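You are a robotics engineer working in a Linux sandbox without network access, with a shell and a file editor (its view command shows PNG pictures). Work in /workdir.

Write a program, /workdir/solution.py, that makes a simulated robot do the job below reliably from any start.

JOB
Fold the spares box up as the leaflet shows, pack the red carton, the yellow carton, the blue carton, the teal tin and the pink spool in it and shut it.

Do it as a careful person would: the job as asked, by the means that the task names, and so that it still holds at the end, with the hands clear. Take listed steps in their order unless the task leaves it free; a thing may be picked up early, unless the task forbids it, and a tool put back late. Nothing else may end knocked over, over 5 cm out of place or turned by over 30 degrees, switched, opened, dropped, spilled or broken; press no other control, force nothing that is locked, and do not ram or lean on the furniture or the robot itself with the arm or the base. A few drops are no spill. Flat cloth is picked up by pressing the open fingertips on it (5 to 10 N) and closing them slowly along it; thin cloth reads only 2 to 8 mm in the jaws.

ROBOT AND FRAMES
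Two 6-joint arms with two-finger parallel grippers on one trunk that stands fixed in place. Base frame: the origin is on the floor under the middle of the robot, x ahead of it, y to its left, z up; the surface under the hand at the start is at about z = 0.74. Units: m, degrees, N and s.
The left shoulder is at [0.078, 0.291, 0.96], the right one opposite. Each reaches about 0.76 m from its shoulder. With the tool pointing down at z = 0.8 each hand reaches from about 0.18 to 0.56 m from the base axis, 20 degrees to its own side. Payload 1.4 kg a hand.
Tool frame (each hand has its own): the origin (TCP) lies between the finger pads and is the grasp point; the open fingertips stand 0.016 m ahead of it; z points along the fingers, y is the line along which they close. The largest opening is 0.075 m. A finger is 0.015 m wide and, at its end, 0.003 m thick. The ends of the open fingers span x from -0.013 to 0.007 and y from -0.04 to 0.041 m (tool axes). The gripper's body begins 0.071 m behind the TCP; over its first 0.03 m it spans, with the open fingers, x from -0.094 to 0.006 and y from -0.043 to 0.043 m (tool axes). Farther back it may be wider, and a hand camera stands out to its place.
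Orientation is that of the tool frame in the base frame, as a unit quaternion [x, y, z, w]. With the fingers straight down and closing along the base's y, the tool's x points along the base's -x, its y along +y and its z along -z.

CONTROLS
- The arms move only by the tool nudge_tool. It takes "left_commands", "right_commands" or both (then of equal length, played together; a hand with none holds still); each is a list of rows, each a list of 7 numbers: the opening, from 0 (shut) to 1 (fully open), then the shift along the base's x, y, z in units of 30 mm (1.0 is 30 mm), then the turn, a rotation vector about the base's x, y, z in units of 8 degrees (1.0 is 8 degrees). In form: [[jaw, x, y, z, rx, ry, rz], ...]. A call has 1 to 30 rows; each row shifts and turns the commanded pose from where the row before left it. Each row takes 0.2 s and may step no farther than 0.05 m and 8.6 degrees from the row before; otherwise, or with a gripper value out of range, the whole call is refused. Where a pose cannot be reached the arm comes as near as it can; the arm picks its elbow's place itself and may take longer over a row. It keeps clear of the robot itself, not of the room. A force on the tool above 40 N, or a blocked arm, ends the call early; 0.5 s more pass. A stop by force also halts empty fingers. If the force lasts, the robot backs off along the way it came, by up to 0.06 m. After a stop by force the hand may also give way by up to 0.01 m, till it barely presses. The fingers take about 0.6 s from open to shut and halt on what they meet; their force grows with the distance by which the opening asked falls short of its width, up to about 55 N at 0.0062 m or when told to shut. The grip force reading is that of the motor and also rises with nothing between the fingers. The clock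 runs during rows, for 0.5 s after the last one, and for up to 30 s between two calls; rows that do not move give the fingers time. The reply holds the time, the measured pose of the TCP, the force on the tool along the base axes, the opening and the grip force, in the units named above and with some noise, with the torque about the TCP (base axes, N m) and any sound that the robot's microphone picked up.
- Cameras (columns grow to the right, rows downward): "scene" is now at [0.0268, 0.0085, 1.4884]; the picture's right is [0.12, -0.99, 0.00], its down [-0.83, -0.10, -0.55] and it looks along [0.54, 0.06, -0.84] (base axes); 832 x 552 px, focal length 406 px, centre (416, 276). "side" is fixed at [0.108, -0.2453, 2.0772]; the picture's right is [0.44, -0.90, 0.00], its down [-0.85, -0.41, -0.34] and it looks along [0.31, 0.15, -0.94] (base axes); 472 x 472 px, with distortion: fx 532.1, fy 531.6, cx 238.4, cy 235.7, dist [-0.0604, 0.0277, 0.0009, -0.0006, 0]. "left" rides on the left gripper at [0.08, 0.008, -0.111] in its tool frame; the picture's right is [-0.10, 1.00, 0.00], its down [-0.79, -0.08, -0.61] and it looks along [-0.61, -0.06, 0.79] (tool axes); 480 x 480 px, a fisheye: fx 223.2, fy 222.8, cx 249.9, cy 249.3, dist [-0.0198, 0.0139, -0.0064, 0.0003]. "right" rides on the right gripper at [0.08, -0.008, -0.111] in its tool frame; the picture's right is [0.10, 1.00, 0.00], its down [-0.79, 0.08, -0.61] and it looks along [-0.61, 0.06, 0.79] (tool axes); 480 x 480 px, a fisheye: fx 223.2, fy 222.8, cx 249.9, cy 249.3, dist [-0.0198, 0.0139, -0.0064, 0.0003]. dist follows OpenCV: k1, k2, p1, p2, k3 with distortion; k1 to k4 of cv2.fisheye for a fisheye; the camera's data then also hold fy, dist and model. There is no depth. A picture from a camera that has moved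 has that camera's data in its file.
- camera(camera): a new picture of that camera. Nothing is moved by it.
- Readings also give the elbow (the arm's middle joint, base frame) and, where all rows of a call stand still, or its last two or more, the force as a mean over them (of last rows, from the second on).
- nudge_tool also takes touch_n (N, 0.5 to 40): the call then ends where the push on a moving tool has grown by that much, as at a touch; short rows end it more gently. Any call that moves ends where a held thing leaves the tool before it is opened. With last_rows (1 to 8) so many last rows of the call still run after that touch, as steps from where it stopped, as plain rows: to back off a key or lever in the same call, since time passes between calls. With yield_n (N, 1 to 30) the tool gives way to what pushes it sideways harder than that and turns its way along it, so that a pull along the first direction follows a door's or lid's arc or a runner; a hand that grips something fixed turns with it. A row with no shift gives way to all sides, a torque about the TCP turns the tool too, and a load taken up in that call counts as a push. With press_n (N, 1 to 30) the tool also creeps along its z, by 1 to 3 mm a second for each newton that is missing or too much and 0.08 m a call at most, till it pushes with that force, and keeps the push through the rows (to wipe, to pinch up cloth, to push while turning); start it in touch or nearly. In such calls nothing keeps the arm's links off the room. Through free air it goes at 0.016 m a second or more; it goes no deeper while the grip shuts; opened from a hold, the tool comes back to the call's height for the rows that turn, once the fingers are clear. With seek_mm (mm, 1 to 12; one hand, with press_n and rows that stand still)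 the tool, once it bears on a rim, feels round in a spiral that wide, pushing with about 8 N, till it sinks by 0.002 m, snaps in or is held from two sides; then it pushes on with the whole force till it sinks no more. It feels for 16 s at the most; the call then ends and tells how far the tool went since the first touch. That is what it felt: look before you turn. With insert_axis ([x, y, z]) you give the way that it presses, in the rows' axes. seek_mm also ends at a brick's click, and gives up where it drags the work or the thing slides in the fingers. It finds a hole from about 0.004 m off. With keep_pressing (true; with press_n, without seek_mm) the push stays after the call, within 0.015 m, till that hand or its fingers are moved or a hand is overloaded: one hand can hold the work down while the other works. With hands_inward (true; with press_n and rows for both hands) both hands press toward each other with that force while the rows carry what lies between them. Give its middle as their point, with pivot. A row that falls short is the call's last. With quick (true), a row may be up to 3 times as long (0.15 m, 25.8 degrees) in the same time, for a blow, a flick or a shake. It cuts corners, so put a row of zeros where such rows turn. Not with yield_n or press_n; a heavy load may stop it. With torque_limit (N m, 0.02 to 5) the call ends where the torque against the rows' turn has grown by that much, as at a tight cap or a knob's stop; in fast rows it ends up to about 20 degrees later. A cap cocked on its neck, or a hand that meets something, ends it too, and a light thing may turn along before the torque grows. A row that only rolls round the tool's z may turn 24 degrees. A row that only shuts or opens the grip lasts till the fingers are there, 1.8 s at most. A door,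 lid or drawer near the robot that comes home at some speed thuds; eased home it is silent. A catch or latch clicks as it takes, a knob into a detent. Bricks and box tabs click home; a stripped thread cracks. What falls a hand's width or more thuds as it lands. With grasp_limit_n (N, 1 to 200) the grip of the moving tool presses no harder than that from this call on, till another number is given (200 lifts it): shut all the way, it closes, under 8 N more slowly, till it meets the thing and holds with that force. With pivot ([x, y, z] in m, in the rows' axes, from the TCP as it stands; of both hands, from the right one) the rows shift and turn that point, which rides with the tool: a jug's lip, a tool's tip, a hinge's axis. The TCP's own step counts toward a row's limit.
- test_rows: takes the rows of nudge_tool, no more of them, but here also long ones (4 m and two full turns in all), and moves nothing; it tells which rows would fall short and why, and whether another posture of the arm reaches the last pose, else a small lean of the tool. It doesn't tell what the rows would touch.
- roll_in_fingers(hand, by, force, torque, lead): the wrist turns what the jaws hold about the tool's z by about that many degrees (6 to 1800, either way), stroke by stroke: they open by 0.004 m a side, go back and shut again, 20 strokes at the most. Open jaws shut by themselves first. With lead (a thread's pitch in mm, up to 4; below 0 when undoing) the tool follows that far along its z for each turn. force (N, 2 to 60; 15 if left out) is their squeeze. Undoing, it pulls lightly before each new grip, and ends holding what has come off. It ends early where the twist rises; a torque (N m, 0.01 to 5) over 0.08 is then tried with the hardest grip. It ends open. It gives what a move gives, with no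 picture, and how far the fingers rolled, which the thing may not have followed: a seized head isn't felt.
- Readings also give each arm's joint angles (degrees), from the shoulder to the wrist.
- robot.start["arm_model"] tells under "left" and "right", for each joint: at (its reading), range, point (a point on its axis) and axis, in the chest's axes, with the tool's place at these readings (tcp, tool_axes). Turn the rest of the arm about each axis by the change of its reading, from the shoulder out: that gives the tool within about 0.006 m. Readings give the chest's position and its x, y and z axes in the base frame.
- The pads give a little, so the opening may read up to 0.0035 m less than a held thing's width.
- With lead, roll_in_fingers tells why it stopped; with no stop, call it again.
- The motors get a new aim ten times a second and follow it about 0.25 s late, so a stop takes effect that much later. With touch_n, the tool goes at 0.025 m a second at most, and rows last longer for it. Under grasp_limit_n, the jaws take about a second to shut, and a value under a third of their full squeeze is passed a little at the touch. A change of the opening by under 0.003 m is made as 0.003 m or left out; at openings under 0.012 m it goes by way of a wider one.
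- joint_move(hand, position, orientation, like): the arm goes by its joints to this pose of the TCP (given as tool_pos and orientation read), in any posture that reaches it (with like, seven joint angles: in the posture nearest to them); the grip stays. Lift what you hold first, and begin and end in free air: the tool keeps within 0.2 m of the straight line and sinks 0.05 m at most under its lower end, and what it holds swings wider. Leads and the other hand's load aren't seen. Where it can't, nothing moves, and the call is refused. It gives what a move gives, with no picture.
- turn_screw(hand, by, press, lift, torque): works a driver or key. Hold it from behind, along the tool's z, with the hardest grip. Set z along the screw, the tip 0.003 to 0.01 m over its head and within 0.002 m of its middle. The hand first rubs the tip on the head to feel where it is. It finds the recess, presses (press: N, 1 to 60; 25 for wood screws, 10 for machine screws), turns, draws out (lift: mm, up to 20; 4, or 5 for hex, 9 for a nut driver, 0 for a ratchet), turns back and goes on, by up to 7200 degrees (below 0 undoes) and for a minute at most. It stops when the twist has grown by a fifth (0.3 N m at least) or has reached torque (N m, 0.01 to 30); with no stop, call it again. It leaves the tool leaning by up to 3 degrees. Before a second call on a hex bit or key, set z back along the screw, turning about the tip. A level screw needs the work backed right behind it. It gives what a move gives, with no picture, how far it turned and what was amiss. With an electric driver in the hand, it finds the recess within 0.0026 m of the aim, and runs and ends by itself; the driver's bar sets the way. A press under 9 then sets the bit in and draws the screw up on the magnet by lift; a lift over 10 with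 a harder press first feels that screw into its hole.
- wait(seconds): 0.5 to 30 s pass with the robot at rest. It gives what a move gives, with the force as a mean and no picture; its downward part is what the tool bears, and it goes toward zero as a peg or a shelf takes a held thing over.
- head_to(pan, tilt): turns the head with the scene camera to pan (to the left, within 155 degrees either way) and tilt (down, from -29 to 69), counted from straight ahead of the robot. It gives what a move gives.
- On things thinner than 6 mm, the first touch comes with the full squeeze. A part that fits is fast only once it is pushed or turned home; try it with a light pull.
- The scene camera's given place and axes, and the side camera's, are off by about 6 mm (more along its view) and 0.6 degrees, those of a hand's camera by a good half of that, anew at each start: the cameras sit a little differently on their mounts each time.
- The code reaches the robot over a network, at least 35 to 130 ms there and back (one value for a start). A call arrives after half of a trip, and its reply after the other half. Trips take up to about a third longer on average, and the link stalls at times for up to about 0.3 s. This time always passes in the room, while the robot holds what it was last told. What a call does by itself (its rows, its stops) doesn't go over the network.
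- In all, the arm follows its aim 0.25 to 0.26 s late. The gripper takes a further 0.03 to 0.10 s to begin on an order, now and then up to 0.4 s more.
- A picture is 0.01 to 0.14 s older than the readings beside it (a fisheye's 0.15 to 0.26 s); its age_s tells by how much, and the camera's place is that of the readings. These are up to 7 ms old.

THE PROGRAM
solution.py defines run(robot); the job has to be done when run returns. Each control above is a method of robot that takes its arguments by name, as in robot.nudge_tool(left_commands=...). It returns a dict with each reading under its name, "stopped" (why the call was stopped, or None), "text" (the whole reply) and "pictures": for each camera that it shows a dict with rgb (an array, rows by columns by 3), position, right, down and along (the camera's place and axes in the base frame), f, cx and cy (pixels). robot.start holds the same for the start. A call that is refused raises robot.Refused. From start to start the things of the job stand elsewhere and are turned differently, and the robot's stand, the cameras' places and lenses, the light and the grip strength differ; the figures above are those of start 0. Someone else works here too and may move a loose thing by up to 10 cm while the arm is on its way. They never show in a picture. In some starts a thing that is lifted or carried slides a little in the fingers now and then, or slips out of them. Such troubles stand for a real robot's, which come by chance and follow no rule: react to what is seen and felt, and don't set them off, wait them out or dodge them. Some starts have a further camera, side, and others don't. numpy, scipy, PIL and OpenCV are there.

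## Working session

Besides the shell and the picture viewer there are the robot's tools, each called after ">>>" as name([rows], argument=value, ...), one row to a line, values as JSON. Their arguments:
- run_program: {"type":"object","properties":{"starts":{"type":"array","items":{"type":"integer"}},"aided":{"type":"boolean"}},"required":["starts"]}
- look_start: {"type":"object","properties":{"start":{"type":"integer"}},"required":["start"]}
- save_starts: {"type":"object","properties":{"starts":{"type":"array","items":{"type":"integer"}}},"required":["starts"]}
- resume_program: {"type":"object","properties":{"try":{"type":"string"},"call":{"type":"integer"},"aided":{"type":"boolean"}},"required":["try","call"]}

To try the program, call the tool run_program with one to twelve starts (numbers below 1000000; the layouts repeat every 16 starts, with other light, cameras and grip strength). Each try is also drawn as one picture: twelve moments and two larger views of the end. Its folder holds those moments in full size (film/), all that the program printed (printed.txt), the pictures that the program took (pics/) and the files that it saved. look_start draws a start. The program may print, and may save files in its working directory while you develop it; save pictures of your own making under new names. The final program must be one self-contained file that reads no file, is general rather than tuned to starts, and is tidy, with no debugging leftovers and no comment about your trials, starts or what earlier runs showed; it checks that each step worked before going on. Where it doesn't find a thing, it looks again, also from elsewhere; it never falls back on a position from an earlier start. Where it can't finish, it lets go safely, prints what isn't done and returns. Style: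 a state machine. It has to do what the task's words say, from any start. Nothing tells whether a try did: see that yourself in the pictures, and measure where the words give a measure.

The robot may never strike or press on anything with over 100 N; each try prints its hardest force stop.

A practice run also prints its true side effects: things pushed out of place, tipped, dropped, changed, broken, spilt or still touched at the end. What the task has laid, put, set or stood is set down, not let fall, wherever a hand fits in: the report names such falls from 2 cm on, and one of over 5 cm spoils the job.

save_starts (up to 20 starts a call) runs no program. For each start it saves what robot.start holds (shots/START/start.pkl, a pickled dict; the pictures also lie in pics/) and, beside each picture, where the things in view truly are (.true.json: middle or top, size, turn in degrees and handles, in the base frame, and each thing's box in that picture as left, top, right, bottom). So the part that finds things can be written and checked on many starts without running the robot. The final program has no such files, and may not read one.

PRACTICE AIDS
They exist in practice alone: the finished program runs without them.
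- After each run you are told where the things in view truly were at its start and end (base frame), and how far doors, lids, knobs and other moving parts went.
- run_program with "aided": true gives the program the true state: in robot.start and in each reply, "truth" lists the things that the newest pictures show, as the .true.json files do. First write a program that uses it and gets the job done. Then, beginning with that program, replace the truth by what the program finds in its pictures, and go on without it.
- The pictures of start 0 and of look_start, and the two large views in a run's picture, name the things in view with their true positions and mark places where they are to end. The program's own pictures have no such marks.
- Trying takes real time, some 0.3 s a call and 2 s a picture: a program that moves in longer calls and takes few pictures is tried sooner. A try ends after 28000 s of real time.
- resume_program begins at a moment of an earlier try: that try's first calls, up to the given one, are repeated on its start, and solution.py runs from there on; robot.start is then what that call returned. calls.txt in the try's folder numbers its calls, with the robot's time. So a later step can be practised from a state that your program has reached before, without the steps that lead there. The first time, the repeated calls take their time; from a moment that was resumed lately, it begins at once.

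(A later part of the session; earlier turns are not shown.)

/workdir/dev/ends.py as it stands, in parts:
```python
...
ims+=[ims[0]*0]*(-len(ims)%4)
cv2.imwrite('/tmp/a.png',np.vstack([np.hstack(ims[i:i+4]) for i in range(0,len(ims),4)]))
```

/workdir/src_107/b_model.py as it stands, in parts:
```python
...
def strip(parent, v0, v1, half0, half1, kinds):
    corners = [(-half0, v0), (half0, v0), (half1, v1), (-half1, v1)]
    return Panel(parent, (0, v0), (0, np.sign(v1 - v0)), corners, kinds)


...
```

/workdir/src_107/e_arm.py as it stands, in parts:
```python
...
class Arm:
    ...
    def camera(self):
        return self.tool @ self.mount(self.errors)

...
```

```bash
cd /workdir; cat src/f_rig.py
```

```text
# ---------------------------------------------------------------- the robot

HANDS = ("left", "right")
FULL_GRIP = 200


class Trouble(Exception):
    """A step went wrong."""


class Cramped(Trouble):
    """There is no room for a step."""


class Shortfall(Trouble):
    """The robot has kept an arm from meeting its body or the other arm."""


def other(hand):
    return HANDS[hand == "left"]


def stance(yaw=0.0, pitch=0.0, roll=0.0):
    """Tool axes: straight down with the camera behind, turned by roll, tips swung ahead by pitch, all turned by yaw."""
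    return turn(Z * yaw) @ turn(-Y * pitch) @ turn(Z * roll) @ np.diag([-1.0, 1.0, -1.0])


def upright(yaw, lean):
    """Tool axes: straight down and turned by yaw, then the body leant toward u and v by so many degrees."""
    return turn(np.cross(Z, (*lean[:2], 0))) @ stance(yaw)


def jaw(sign, width):
    """The end of one finger's inner face in the tool frame."""
    return TIP + Y * sign * width / 2


class Rig:
    """Moves the hands to true poses and takes pictures."""

    def __init__(self, robot):
        self.robot = robot
        self.arms = {hand: Arm(hand, robot.start) for hand in HANDS}
        self.head = 1000 * np.asarray(robot.start["pictures"]["scene"]["position"])
        self.clicks = self.shortfalls = 0
        self.carrying = False

    def call(self, control, **arguments):
        try:
            reply = getattr(self.robot, control)(**arguments)
        except self.robot.Refused as refusal:
            raise Trouble(f"refused: {refusal}") from None
        if "left_tool_pos" in reply:
            for arm in self.arms.values():
                arm.read(reply)
        self.clicks += sum(line.count("click") for line in reply.get("text", "").splitlines() if line.startswith("heard"))
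        return reply

    def picture(self, camera):
        picture = Picture(self.call("camera", camera=camera)["pictures"][camera])
        if camera in HANDS:
            arm = self.arms[camera]
            arm.joints = arm.solve(picture.pose @ inverse(arm.nominal_mount))
        return picture

    def face(self, place):
        """Turns the head toward a place."""
        sight = np.asarray(place) - self.head
        tilt = atan(-sight[2], np.hypot(*sight[:2]))
        self.call("head_to", pan=float(bearing(sight)), tilt=float(min(tilt, 68)))

    def move(self, paths, speed=120.0, rest=0, free=False, **options):
        """Takes each hand through its goals, at a speed in mm/s: in straight lines or, in free air, by its joints."""
        arms = {hand: self.arms[hand] for hand in paths}
        tracks = {hand: [(arm.aim - arm.lead, arm.goal)] for hand, arm in arms.items()}
        for ends in zip(*paths.values()):
            legs, count = {}, 1
            for (hand, arm), end in zip(arms.items(), ends):
                (aim, start), end_aim = tracks[hand][-1], arm.posture(end)
                if room(end_aim) < -3:
                    self.shortfalls += 1
                    raise Trouble(f"the {hand} hand can't reach its place")
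                way = max(np.linalg.norm(apply(arm.chain(end_aim)[0] - arm.chain(aim)[0], TIP)),
                          abs(end.opening - start.opening) / 2, (np.abs(end_aim - aim) * (6, 6, 6, 3.5, 3.5, 3.5)).max(),
                          4.5 * np.linalg.norm(rotvec(end.axes @ start.axes.T)))
                legs[hand], count = (aim, start, end_aim, end), max(count, int(np.ceil(way / (0.2 * speed))))
            for hand, (aim, start, end_aim, end) in legs.items():
                for share in np.arange(1, count + 1) / count:
                    goal = start.toward(end, share)
                    tracks[hand].append((aim + (end_aim - aim) * share if free else arms[hand].posture(goal), goal))
        self.play({hand: self.ahead(arms[hand], track + track[-1:] * rest) for hand, track in tracks.items()}, options)
        for arm in arms.values() if free else ():
            drift = arm.joints + arm.lead - arm.aim
            arm.aim = arm.aim + drift - 0.7 * np.clip(drift, -0.6, 0.6)

    @staticmethod
    def ahead(arm, track):
        """A track with each joint's aim ahead by as much as friction holds it back."""
        result = [(arm.aim, arm.goal)]
        for (before, _), (joints, goal) in zip(track, track[1:]):
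            arm.lead = np.clip(arm.lead + joints - before, -LAG, LAG)
            result.append((np.clip(joints + arm.lead, *LIMITS), goal))
        return result

    def rows(self, hand, track):
        poses = self.arms[hand].chain(np.array([joints for joints, _ in track]))[0]
        return np.array([[np.clip(goal.opening / OPEN, 0, 1), *(b[:3, 3] - a[:3, 3]) / 30, *rotvec(b @ inverse(a)) / 8]
                         for a, b, (_, goal) in zip(poses, poses[1:], track[1:])])

    def play(self, tracks, options):
        """Sends tracks of joint aims as rows, and takes them up again after a harmless stop."""
        stops = 0
        while len(next(iter(tracks.values()))) > 1:
            rows = {hand: self.rows(hand, track[:31]) for hand, track in tracks.items()}
            steps = np.vstack(list(rows.values()))
            if np.linalg.norm(steps[:, 1:4], axis=1).max() > 1.6 or np.linalg.norm(steps[:, 4:], axis=1).max() > 1.06:
                tracks = {hand: track[:1] + [step for a, b in zip(track, track[1:]) for step in (((a[0] + b[0]) / 2, b[1]), b)]
                          for hand, track in tracks.items()}
                continue
            reply = self.call("nudge_tool", **{f"{hand}_commands": rows[hand].tolist() for hand in rows}, **options)
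            stop, done = reply["stopped"], len(steps) // len(rows)
            done = min(done, int(re.search(r"row (\d+)|$", stop or reply["text"].partition("out of reach")[2])[1] or done))
            resting = {hand: (arm.aim, arm.goal) for hand, arm in self.arms.items() if hand not in tracks}
            for hand, arm in self.arms.items():
                if hand in tracks:
                    arm.aim, arm.goal = tracks[hand][done]
                if stop or f"{hand} hand out of reach" in reply["text"] and np.linalg.norm(arm.goal.force) < 2:
                    arm.aim_here(arm.goal.opening)
            if "out of reach" in reply["text"]:
                self.shortfalls += 1
                raise Shortfall("a hand fell short of its way")
            if stop:
                stops += 1
                if stops > 5 or not self.is_harmless(stop, resting):
                    raise Trouble(stop)
                self.press_again(resting)
            tracks = {hand: [(self.arms[hand].aim, self.arms[hand].goal)] + track[done + (not stop):] for hand, track in tracks.items()}

    def is_harmless(self, stop, resting):
        """Whether a stop only tells that a card's edge has left the fingers, or of a jolt to a hand that holds the card down."""
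        if "left the tool" in stop:
            return not self.carrying
        return any(f"({hand} hand)" in stop and goal.force[2] < -10 for hand, (_, goal) in resting.items())

    def press_again(self, resting):
        """Gives a resting hand back the push that a stop has taken from it."""
        for hand, (aim, goal) in resting.items():
            if goal.force.any():
                self.play({hand: [(joints, goal) for joints in np.linspace(self.arms[hand].aim, aim, 9)]}, {})
```

```bash
cd /workdir; cat > dev/gp.py <<'E'
# gp.py RUN START name... : grid of saved pictures
import sys,cv2,numpy as np,glob
r,s,*n=sys.argv[1:]; ims=[]
for k in n:
    if ':' in k: s,k=k.split(':')
    f=glob.glob(f'/workdir/runs/{int(r):03d}_start{s}/pics/{int(k):03d}_*.png')[0]; im=cv2.imread(f)
    im=cv2.resize(im[100:460,200:600],(400,360)) if 'scene' in f else cv2.resize(np.ascontiguousarray(im[::-1,::-1][48:]),(400,360))
    cv2.putText(im,f'{s}:{k}',(4,20),0,.7,(0,0,255),2); ims.append(im)
ims+=[ims[0]*0]*(-len(ims)%4)
cv2.imwrite('/tmp/a.png',np.vstack([np.hstack(ims[i:i+4]) for i in range(0,len(ims),4)]))
E
ls runs/108_start78/pics | grep png | awk -F_ '$1>600 && $1<650' | tr '\n' ' '; python3 dev/gp.py 108 78 648 650 660 662 665 672 674 679 685 687 693 699 701 707 717 719
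```

```text
604_right.png 606_scene.png 608_left.png 609_scene.png 614_right.png 615_scene.png 627_right.png 629_scene.png 630_scene.png 632_left.png 633_scene.png 635_left.png 642_left.png 644_scene.png 645_scene.png 647_left.png 648_scene.png 
```

View /tmp/a.png

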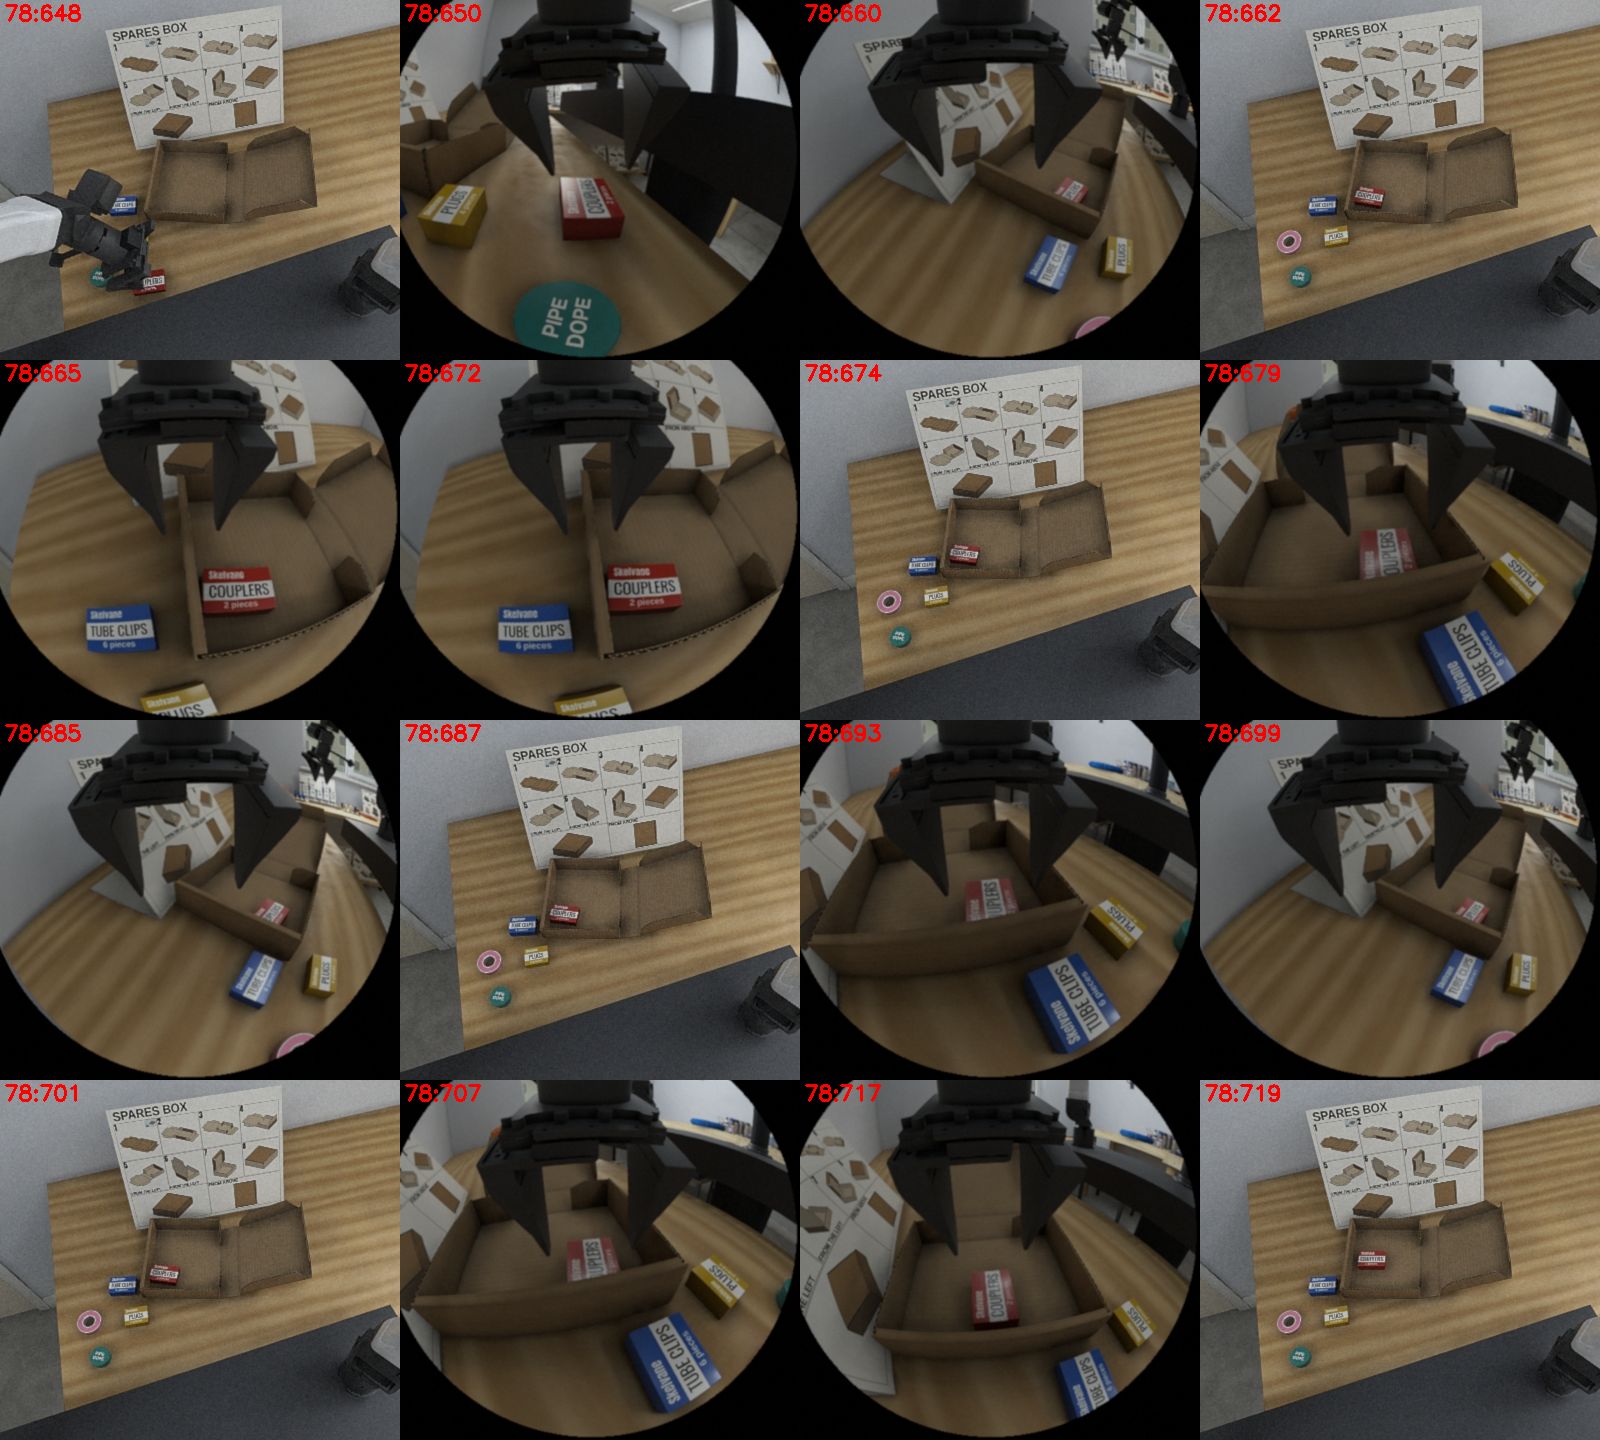

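```bash
cd /workdir; cat > dev/cp.py <<'E'
# cp.py RUN START PIC0 PIC1 : calls between two pictures
import sys,glob,os
r,s,a,b=map(int,sys.argv[1:]); d=f'/workdir/runs/{r:03d}_start{s}'
P=sorted((os.path.basename(f)[:-4] for f in glob.glob(d+'/pics/*.png') if not os.path.basename(f).startswith('000')),key=lambda f:int(f.split('_')[0]))
k=0;cur=0
for l in open(d+'/calls.txt'):
    t=''
    if 'camera' in l: t=P[k];cur=int(t.split('_')[0]);k+=1
    if a<=cur<=b: print(l.strip(),t,end=' | ')
E
python3 dev/cp.py 108 78 629 660; echo; cat dev/harness.py | head -120
```

```text
593 1432.9 s camera 629_scene | 594 1433.4 s camera 630_scene | 595 1445.9 s nudge_tool  | 596 1445.9 s camera 632_left | 597 1446.0 s camera 633_scene | 598 1447.8 s nudge_tool  | 599 1447.8 s camera 635_left | 600 1449.1 s nudge_tool  | 601 1450.6 s nudge_tool  | 602 1452.4 s nudge_tool  | 603 1453.3 s nudge_tool  | 604 1458.3 s nudge_tool  | 605 1462.5 s nudge_tool  | 606 1462.6 s camera 642_left | 607 1466.8 s nudge_tool  | 608 1466.9 s camera 644_scene | 609 1467.2 s camera 645_scene | 610 1480.2 s nudge_tool  | 611 1480.3 s camera 647_left | 612 1480.3 s camera 648_scene | 613 1482.1 s nudge_tool  | 614 1482.2 s camera 650_left | 615 1483.6 s nudge_tool  | 616 1485.3 s nudge_tool  | 617 1488.1 s nudge_tool  | 618 1494.7 s nudge_tool  | 619 1496.7 s nudge_tool  | 620 1497.6 s nudge_tool  | 621 1499.1 s nudge_tool  | 622 1504.3 s nudge_tool  | 623 1508.5 s nudge_tool  | 624 1508.8 s camera 660_left | 625 1513.0 s nudge_tool  | 

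# ================= development harness
import pickle, base64, zlib, traceback, sys, time
np.set_printoptions(precision=1,suppress=True,linewidth=200)
LOG=open('log.txt','w')
def log(*a): print(*a,file=LOG,flush=True)
TN={'right side':'near side','left side':'far side','right front ear':'near front ear','left front ear':'far front ear','right back ear':'near back ear','left back ear':'far back ear','front wall':'front','wall top':'top','inner wall':'inner','back wall':'back','lid':'lid','right lid wing':'near wing','left lid wing':'far wing','lid flap':'flap'}
AB={'near side':'Sn','far side':'Sf','near front ear':'FEn','far front ear':'FEf','near back ear':'BEn','far back ear':'BEf','front':'FW','top':'WT','inner':'IW','back':'BW','lid':'L','near wing':'Wn','far wing':'Wf','flap':'Fl'}
SPLIT=()
class DEV:
    n=0; T={}; cur={}; job=None; t=0; looks=[]; npic=0; said={}; seen=Counter(); calls=[]
class Halt(BaseException): pass
def I(v): return '['+' '.join(x if isinstance(x,str) else '%d'%round(float(x)) for x in v)+']'
def tangles(T=None): return {TN[k[11:]]:t['now'] for k,t in (DEV.T if T is None else T).items() if 'now' in t}
def tbox():
    b=DEV.T['spares box']; return pose(turn(Z*(b['yaw']+180)),1000*np.array(b['centre'])-Z*1.5)
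def truth(all=False):
    if 'spares box' not in DEV.T: return ''
    d={AB[n]:'%.0f'%a for n,a in tangles().items()}; b=DEV.T['spares box']
    d['box']=I([*tbox()[:2,3],wrap(b['yaw']+180)])+(' tilt%d'%b['tilt'] if b['tilt'] else '')
    s=' '.join(f'{k}={v}' for k,v in d.items() if v not in('0','-0') and (all or DEV.said.get(k)!=v)); DEV.said=d; return s
def infer(c):
    b=c.get('spares box') or DEV.T.get('spares box'); p='spares box '
    if not b or b['tilt']>1: return
    B=inverse(pose(turn(Z*(b['yaw']+180)),1000*np.array(b['centre'])))
    obs=[(apply(B,1000*np.array(c[p+n][k]))[1:],L) for n,k,L in (('lid flap','pivot',172),('lid','centre',86),('left lid wing','centre',89),('right lid wing','centre',89)) if p+n in c and ('wing' not in n or abs(c[p+n]['now'])<2)]
    if not obs or (p+'lid' in c and p+'back wall' in c): return
    def f(x): return np.r_[np.concatenate([o-vec(-91.5-49.5*cos(x[0])-L*cos(x.sum()),49.5*sin(x[0])+L*sin(x.sum())) for o,L in obs]),[10*(v-c[p+n]['now']) for v,n in zip(x,('back wall','lid')) if p+n in c]]
    for v,n in zip(least_squares(f,[50,40]).x,('back wall','lid')):
        if obs[0][0][1]>30: c.setdefault(p+n,dict(now=v,guess=True))
def patch(cls):
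    def deco(f):
        old=getattr(cls,f.__name__); setattr(cls,f.__name__,lambda self,*a,**k:f(self,lambda *b,**c:old(self,*b,**c),*a,**k))
    return deco
@patch(Rig)
def call(self,old,control,**kw):
    DEV.n+=1; r=old(control,**kw); DEV.t=r.get('time_s',DEV.t)
    if 'truth' in r: DEV.cur={t['name']:t for t in r['truth']}; infer(DEV.cur); DEV.T.update(DEV.cur)
    if control=='camera': DEV.npic+=1
    else:
        ex=[l[:170] for l in r['text'].split('\n') if l and not l.startswith(('time_s','left_','right_','chest','head','left joints','right joints','stops so'))]
        if ex: log('!',DEV.n,ex)
        DEV.calls.append((DEV.n,control,kw,{k:v for k,v in r.items() if k not in('pictures','truth')}))
    return r
@patch(Rig)
def picture(self,old,camera):
    p=old(camera); p.index=DEV.npic-1; return p
@patch(Hands)
def go(self,old,hand,*goals,**k):
    f=sys._getframe(2)
    if f'{f.f_code.co_name}+{f.f_lineno-f.f_code.co_firstlineno}' in SPLIT or f.f_code.co_name in SPLIT:
        for g in goals[:-1]:
            old(hand,g,**{**k,'rest':0}); a=self.arms[hand]; log('     .',hand[0].upper()+I(g.place),'off'+I(self.off(hand,g)),'F'+I(a.force@self.box[:3,:3]),'w%.1f'%a.width,truth())
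        goals=goals[-1:]
    try: old(hand,*goals,**k)
    finally:
        a=self.arms[hand]; log('   ',DEV.n,f'{f.f_code.co_name}+{f.f_lineno-f.f_code.co_firstlineno}',hand[0].upper()+I(goals[-1].place),'off'+I(self.off(hand,goals[-1])),'F'+I(a.force@self.box[:3,:3]),'w%.1f g%.0f'%(a.width,a.grip),truth())
@patch(Hands)
def go_both(self,old,l,r,**k):
    f=sys._getframe(2)
    try: old(l,r,**k)
    finally: log('   ',DEV.n,f'{f.f_code.co_name}+{f.f_lineno-f.f_code.co_firstlineno}',*(h[0].upper()+I(g.place)+'off'+I(self.off(h,g))+'F'+I(self.arms[h].force@self.box[:3,:3]) for h,g in zip(HANDS,(l,r))),truth())
@patch(Watch)
def fit(self,old,views,*a,**k):
    DEV.fit=old(views,*a,**k); DEV.fits+=1
    if DEV.fits==1: DEV.views=[(p.index,c) for p,c in views]
    return DEV.fit
@patch(Watch)
def look(self,old,hand_views=(),guesses=({},),slack=5,held=False):
    before,ang,t=self.box,dict(self.angles),time.process_time(); DEV.fits=0; DEV.fit=None
    try: old(hand_views,guesses,slack,held)
    finally:
        if DEV.fit:
            ta=tangles(); d=inverse(before)@self.box; e=''
            if DEV.T: e=inverse(tbox())@self.box; e='err'+I([*(self.box-tbox())[:2,3],bearing(e[:3,0])])
            DEV.looks.append(dict(n=DEV.n,views=DEV.views,box=before,angles=ang,guesses=list(guesses),slack=slack,T=dict(DEV.T),cur=tangles(DEV.cur),after=self.box))
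            log('#' if len(guesses)>1 else '   ',DEV.n,'look',len(DEV.looks)-1,DEV.fit.matched,'%.2f'%DEV.fit.share,'d'+I([*d[:2,3],bearing(d[:3,0])]),e,' '.join('%s %.0f(%.0f)'%(AB[n],self.angles[n],ta.get(n,np.nan)) for n in guesses[0]),'%.0fs'%(time.process_time()-t))
@patch(Planner)
def hand_faults(self,old,*a):
    DEV.faults=old(*a); return DEV.faults
_Plan=Plan
class Plan(_Plan):
    def __init__(self,*a):
        super().__init__(*a); self.faults={''.join(map(str,k))[:1]+str(k[1]) if isinstance(k,tuple) else k:round(float(v.max())) for k,v in DEV.faults.items() if v.max()>1.5}
@patch(Planner)
def choose(self,old,make,*a,**k):
    t=time.process_time(); p=old(make,*a,**k); free=len(a)>3
    line=' '.join(map(str,(make.__qualname__.split('.')[-3 if '.' in make.__qualname__ else 0],*(a[2][:1] if len(a)>2 else ()),'%.1f/%.0f'%(p.cost,p.fault),I(p.values),'at',I([*p.box[:2,3],bearing(p.box[:3,0])]),p.faults or '')))
    if not free: DEV.plan=line
    log('    plan','free'*free,line,'%.0fs'%(time.process_time()-t)); return p
@patch(Hands)
def arrange(self,old,*a,**k):
    n=DEV.n
    try: return old(*a,**k)
    finally: log('=',DEV.plan,'moved'*(DEV.n>n))
@patch(Hands)
def calibrate(self,old,hand,seed):
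    ok=old(hand,seed); log('#',DEV.n,'cal',hand,ok,DEV.cal,self.arms[hand].errors); return ok
@patch(Arm)
def calibrate(self,old,views,marks):
    r=old(views,marks); DEV.cal=len(views),round(r,2); return r
_find_spare=find_spare
def find_spare(name,picture,*a):
    s=_find_spare(name,picture,*a); j=DEV.job; t=DEV.T.get(name); e=''
    if s and t:
        l=inverse(j.box)@s.frame; e='err'+I([*(l[:3,3]-apply(inverse(tbox()),1000*np.array(t['centre'])))[:2],0 if SPARES[name].round else wrap(bearing(l[:3,0])-t['yaw']+bearing(tbox()[:3,0]),180)])
    log('    spare',picture.index,'hand'*picture.fisheye,name,s and (I(apply(inverse(j.box),s.frame[:3,3])[:2])+' %.2f h%d'%(s.match,s.size[2])),e); return s
def plain(o):
    if isinstance(o,State): return ('#state',o.name)
    if isinstance(o,(Goal,Arm,Table,Sighting)): return ('#obj',type(o).__name__,plain(vars(o)))
    if type(o) is dict: return {k:plain(v) for k,v in o.items()}
    if type(o) is tuple: return tuple(map(plain,o))
    if isinstance(o,np.ndarray) and o.size>9999: return ('#big',np.int16(o[::2,::2]*8))
    return o
def unplain(o):
    if isinstance(o,tuple) and o and isinstance(o[0],str):
        if o[0]=='#state': return State[o[1]]
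        if o[0]=='#big': return ndimage.map_coordinates(o[1]/8,np.indices(Table.SIZE)/2,order=1,mode='nearest')
        if o[0]=='#obj': x=object.__new__(globals()[o[1]]); vars(x).update(unplain(o[2])); return x
    if type(o) is dict: return {k:unplain(v) for k,v in o.items()}
```

```bash
cd /workdir; cat > solution.py <<'E'
import numpy as np
def show(r):
    print(' | '.join(l[:150] for l in r['text'].split('\n') if not l.startswith(('right_','chest','head','left_elbow'))))
    for t in r.get('truth',[]):
        if t['name'] in('red carton','spares box'): print({k:t[k] for k in ('name','centre','yaw','tilt')})
def run(robot):
    show(robot.start)
    for c in ('left','scene'):
        r=robot.camera(camera=c)
    for t in r.get('truth',[]):
        if t['name'] in('red carton','spares box'): print({k:t[k] for k in ('name','centre','yaw','tilt')})
E
```

```text
(no output)
```

>>> resume_program(try="runs/108_start78", call=617, aided=true)

```text
start 78: the program ran to its end; ended at 1488 s after 2 calls; force stops 0; side effects: sp couplers is still touched; picture: runs/109_start78/film.png
truly, at the start (base frame, m): spares box middle [0.348, -0.234, 0.741], turned 179.0 degrees; red carton middle [0.229, 0.063, 0.751], turned -99.0 degrees; spares box inside top [0.348, -0.235, 0.743], turned 179.0 degrees; yellow carton middle [0.339, 0.069, 0.751], turned -97.0 degrees; blue carton middle [0.427, 0.086, 0.751], turned -105.0 degrees; teal tin middle [0.272, 0.161, 0.751], turned -117.0 degrees; pink spool middle [0.36, 0.175, 0.748], turned -87.0 degrees; spares box front wall middle [0.351, -0.117, 0.741], turned to -0.0 degrees (shut 90.0, open 0.0); spares box wall top middle [0.352, -0.09, 0.741], turned to -0.0 degrees (shut 90.0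, open 0.0); spares box inner wall middle [0.353, -0.062, 0.741], turned to 0.0 degrees (shut 90.0, open 0.0); spares box right front ear middle [0.225, -0.113, 0.741], turned to -0.0 degrees (shut 90.0, open 0.0); spares box right side middle [0.222, -0.23, 0.741], turned to 0.0 degrees (shut 90.0, open 0.0); spares box left front ear middle [0.477, -0.119, 0.741], turned to -0.0 degrees (shut 90.0, open 0.0); spares box left side middle [0.474, -0.237, 0.741], turned to 0.0 degrees (shut 90.0, open 0.0); spares box back wall middle [0.345, -0.35, 0.741], turned to -0.0 degrees (shut 90.0, open 0.0); spares box right back ear middle [0.219, -0.346, 0.741], turned to 0.0 degrees (shut 90.0, open 0.0)
truly, at the end (base frame, m): spares box middle [0.44, -0.086, 0.741], turned 159.0 degrees; red carton middle [0.23, 0.063, 0.751], turned -100.0 degrees; spares box inside top [0.439, -0.087, 0.743], turned 159.0 degrees; yellow carton middle [0.339, 0.069, 0.751], turned -97.0 degrees; blue carton middle [0.427, 0.086, 0.751], turned -105.0 degrees; teal tin middle [0.272, 0.161, 0.751], turned -117.0 degrees; pink spool middle [0.36, 0.175, 0.748], turned -87.0 degrees; spares box right side middle [0.346, -0.049, 0.766], turned to 90.0 degrees (shut 90.0, open 0.0); spares box right front ear middle [0.405, 0.023, 0.766], turned to 89.6 degrees (shut 90.0, open 0.0); spares box right back ear middle [0.338, -0.143, 0.766], turned to 85.3 degrees (shut 90.0, open 0.0); spares box inner wall middle [0.471, -0.007, 0.767], turned to 91.6 degrees (shut 90.0, open 0.0); spares box front wall middle [0.474, 0.0, 0.766], turned to 89.4 degrees (shut 90.0, open 0.0); spares box wall top middle [0.472, -0.003, 0.791], turned to 87.5 degrees (shut 90.0, open 0.0); spares box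 lid flap middle [0.338, -0.345, 0.871], turned to 75.0 degrees (shut 90.0, open 0.0); spares box back wall middle [0.398, -0.192, 0.751], turned to 23.6 degrees (shut 90.0, open 0.0); spares box right lid wing middle [0.276, -0.24, 0.824], turned to 91.0 degrees (shut 90.0, open 0.0)
truly, parts that move: spares box front wall turns from 90 (shut) to 0 (open) degrees: -0 at the start, -2.8 to 90.6 on the way, 89.4 at the end; spares box wall top turns from 90 (shut) to 0 (open) degrees: -0 at the start, -0.3 to 97.9 on the way, 87.5 at the end; spares box inner wall turns from 90 (shut) to 0 (open) degrees: 0 at the start, 0 to 110.1 on the way, 91.6 at the end; spares box right front ear turns from 90 (shut) to 0 (open) degrees: -0 at the start, -63.2 to 152.2 on the way, 89.6 at the end; spares box right side turns from 90 (shut) to 0 (open) degrees: 0 at the start, 0 to 158.9 on the way, 90 at the end; spares box left front ear turns from 90 (shut) to 0 (open) degrees: -0 at the start, -76.2 to 160.6 on the way, 89.6 at the end; spares box left side turns from 90 (shut) to 0 (open) degrees: 0 at the start, 0 to 160.6 on the way, 89.7 at the end; spares box back wall turns from 90 (shut) to 0 (open) degrees: -0 at the start, -0.8 to 34.9 on the way, 23.6 at the end
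time_s: 1488.1 | left_tool_pos: [0.2222, 0.0616, 0.7699] | left_orientation: [0.71, 0.618, -0.31, 0.137] | left_ft_force: [0.3, 0.5, -0.1] | left_mean force: [-0.21, 0.47, 0.42] | left_ft_torque: [-0.01, -0.01, -0.01] | left_grip_width: 0.0473 | left_grip_force: 10.4 | left_joint angles: [40.8, 20.9, 0.0, 139.0, 7.5, 52.1, -52.7] | left joints allow a turn about the tool's z of: [10.0, -180.0]
{'name': 'spares box', 'centre': [0.44, -0.086, 0.741], 'yaw': 159.0, 'tilt': 0}
{'name': 'red carton', 'centre': [0.23, 0.063, 0.751], 'yaw': -100.0, 'tilt': 0}
{'name': 'spares box', 'centre': [0.44, -0.086, 0.741], 'yaw': 159.0, 'tilt': 0}
{'name': 'red carton', 'centre': [0.23, 0.063, 0.751], 'yaw': -100.0, 'tilt': 0}
```

>>> resume_program(try="runs/108_start78", call=618, aided=true)

```text
start 78: the program ran to its end; ended at 1495 s after 2 calls; force stops 0; side effects: sp couplers was dropped, not set down; red carton was let fall 7 cm into its place; picture: runs/110_start78/film.png
truly, at the start (base frame, m): spares box middle [0.348, -0.234, 0.741], turned 179.0 degrees; red carton middle [0.229, 0.063, 0.751], turned -99.0 degrees; spares box inside top [0.348, -0.235, 0.743], turned 179.0 degrees; yellow carton middle [0.339, 0.069, 0.751], turned -97.0 degrees; blue carton middle [0.427, 0.086, 0.751], turned -105.0 degrees; teal tin middle [0.272, 0.161, 0.751], turned -117.0 degrees; pink spool middle [0.36, 0.175, 0.748], turned -87.0 degrees; spares box front wall middle [0.351, -0.117, 0.741], turned to -0.0 degrees (shut 90.0, open 0.0); spares box wall top middle [0.352, -0.09, 0.741], turned to -0.0 degrees (shut 90.0, open 0.0); spares box inner wall middle [0.353, -0.062, 0.741], turned to 0.0 degrees (shut 90.0, open 0.0); spares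 box right front ear middle [0.225, -0.113, 0.741], turned to -0.0 degrees (shut 90.0, open 0.0); spares box right side middle [0.222, -0.23, 0.741], turned to 0.0 degrees (shut 90.0, open 0.0); spares box left front ear middle [0.477, -0.119, 0.741], turned to -0.0 degrees (shut 90.0, open 0.0); spares box left side middle [0.474, -0.237, 0.741], turned to 0.0 degrees (shut 90.0, open 0.0); spares box back wall middle [0.345, -0.35, 0.741], turned to -0.0 degrees (shut 90.0, open 0.0); spares box right back ear middle [0.219, -0.346, 0.741], turned to 0.0 degrees (shut 90.0, open 0.0)
truly, at the end (base frame, m): spares box middle [0.44, -0.086, 0.741], turned 159.0 degrees; red carton middle [0.414, -0.027, 0.754], turned -119.0 degrees; spares box inside top [0.439, -0.087, 0.743], turned 159.0 degrees; yellow carton middle [0.339, 0.069, 0.751], turned -97.0 degrees; blue carton middle [0.427, 0.086, 0.751], turned -105.0 degrees; teal tin middle [0.272, 0.161, 0.751], turned -117.0 degrees; pink spool middle [0.36, 0.175, 0.748], turned -87.0 degrees; spares box wall top middle [0.472, -0.003, 0.791], turned to 87.6 degrees (shut 90.0, open 0.0); spares box inner wall middle [0.47, -0.007, 0.767], turned to 91.6 degrees (shut 90.0, open 0.0); spares box front wall middle [0.473, 0.0, 0.766], turned to 89.4 degrees (shut 90.0, open 0.0); spares box right side middle [0.345, -0.049, 0.766], turned to 90.0 degrees (shut 90.0, open 0.0); spares box left side middle [0.534, -0.123, 0.766], turned to 89.7 degrees (shut 90.0, open 0.0); spares box right back ear middle [0.338, -0.143, 0.766], turned to 85.2 degrees (shut 90.0, open 0.0); spares box back wall middle [0.398, -0.192, 0.751], turned to 23.1 degrees (shut 90.0, open 0.0); spares box left back ear middle [0.476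, -0.197, 0.766], turned to 85.7 degrees (shut 90.0, open 0.0); spares box right lid wing middle [0.275, -0.242, 0.822], turned to 90.9 degrees (shut 90.0, open 0.0)
truly, parts that move: spares box front wall turns from 90 (shut) to 0 (open) degrees: -0 at the start, -0 to 89.4 on the way, 89.4 at the end; spares box wall top turns from 90 (shut) to 0 (open) degrees: -0 at the start, -0 to 87.6 on the way, 87.6 at the end; spares box inner wall turns from 90 (shut) to 0 (open) degrees: 0 at the start, 0 to 91.6 on the way, 91.6 at the end; spares box right front ear turns from 90 (shut) to 0 (open) degrees: -0 at the start, -0 to 89.6 on the way, 89.6 at the end; spares box right side turns from 90 (shut) to 0 (open) degrees: 0 at the start, 0 to 90 on the way, 90 at the end; spares box left front ear turns from 90 (shut) to 0 (open) degrees: -0 at the start, -0 to -0 on the way, -0 at the end; spares box left side turns from 90 (shut) to 0 (open) degrees: 0 at the start, 0 to 89.7 on the way, 89.7 at the end; spares box back wall turns from 90 (shut) to 0 (open) degrees: -0 at the start, -0 to 23.6 on the way, 23.1 at the end
time_s: 1494.7 | left_tool_pos: [0.4239, -0.0392, 0.8492] | left_orientation: [0.752, 0.574, -0.259, 0.195] | left_ft_force: [-1.0, 0.7, -1.1] | left_ft_torque: [0.0, 0.02, 0.01] | left_grip_width: 0.0255 | left_grip_force: 0.1 | left_joint angles: [35.7, 45.5, 0.0, 73.5, 46.2, 54.7, -65.0] | left joints allow a turn about the tool's z of: [50.0, -190.0] | stopped in row 27 (left hand): the held thing left the tool; the commanded pose is now the measured one
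{'name': 'spares box', 'centre': [0.44, -0.086, 0.741], 'yaw': 159.0, 'tilt': 0}
{'name': 'red carton', 'centre': [0.414, -0.027, 0.754], 'yaw': -119.0, 'tilt': 0}
{'name': 'spares box', 'centre': [0.44, -0.086, 0.741], 'yaw': 159.0, 'tilt': 0}
{'name': 'red carton', 'centre': [0.414, -0.027, 0.754], 'yaw': -119.0, 'tilt': 0}
```

```bash
cd /workdir; cp final_107.py solution.py; ./sh1 107 62 pack 2 40 | cut -c1-200; grep -l "left the tool" runs/{089,094,097,099,101,107}_*/printed.txt; for f in runs/{089,094,097,099,101,107}_*/log.txt; do grep -H -B3 -E "Trouble.*left the tool" $f | grep -E "stow|pack_spare" | cut -c6-150; done
```

```text
@ 586 pack t=1452
spare 168  red carton [-247 115] 0.59 h22 err[-2 0 1]
spare 168  yellow carton [-145 159] 0.52 h22 err[-2 0 -1]
spare 168  blue carton [-70 204] 0.67 h22 err[-4 -1 1]
spare 168  teal tin [-239 223] 0.61 h22 err[-2 1 0]
spare 168  pink spool [-161 266] 0.63 h16 err[-2 1 0]
= pack_spare red carton 8.0/2 [180 35 12 13 0 20] at [426 -140 -21] {'lbody': 2} 
590 look 71 217 0.93 d[0 0 0] err[7 -11 -1] 
591 pac13 L[-246 114 45] off[0 -1 1] F[0 2 0] w56.8 
spare 171 hand red carton [-250 129] 0.43 h22 err[-6 14 1]
594 pac17 L[-246 114 9] off[0 0 3] F[-1 -1 1] w56.8 
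595 pac20 L[-246 114 9] off[-1 0 2] F[-1 -1 0] w46.4 g9 
! 596 ['stopped in row 16 (left hand): the held thing left the tool']
596 sto4 L[0 33 88] off[-110 37 1] F[-2 1 0] w30.0 L=5 BW=23 box=[419 -130 -20]
# TROUBLE stopped in row 16 (left hand): the held thing left the tool play<move<go<go<stow<pack_spare
runs/094_start36/printed.txt
runs/094_start38/printed.txt
runs/097_start19/printed.txt
runs/097_start32/printed.txt
runs/099_start47/printed.txt
runs/101_start62/printed.txt
runs/107_start62/printed.txt
```

```bash
cd /workdir; ls runs/109_start78/pics; python3 - <<'E'
import cv2,glob,numpy as np
a=cv2.imread(sorted(glob.glob('/workdir/runs/109_start78/pics/*left.png'))[-1])[::-1,::-1][150:400,120:370]
b=cv2.imread(sorted(glob.glob('/workdir/runs/109_start78/pics/*scene.png'))[-1])[300:440,270:410]
cv2.imwrite('/tmp/a.png',(255*(np.hstack([cv2.resize(x,(600,600),interpolation=cv2.INTER_CUBIC) for x in (a,b)])/255.)**.6).astype(np.uint8))
E
```

```text
680_left.json
680_left.png
681_scene.json
681_scene.png
```

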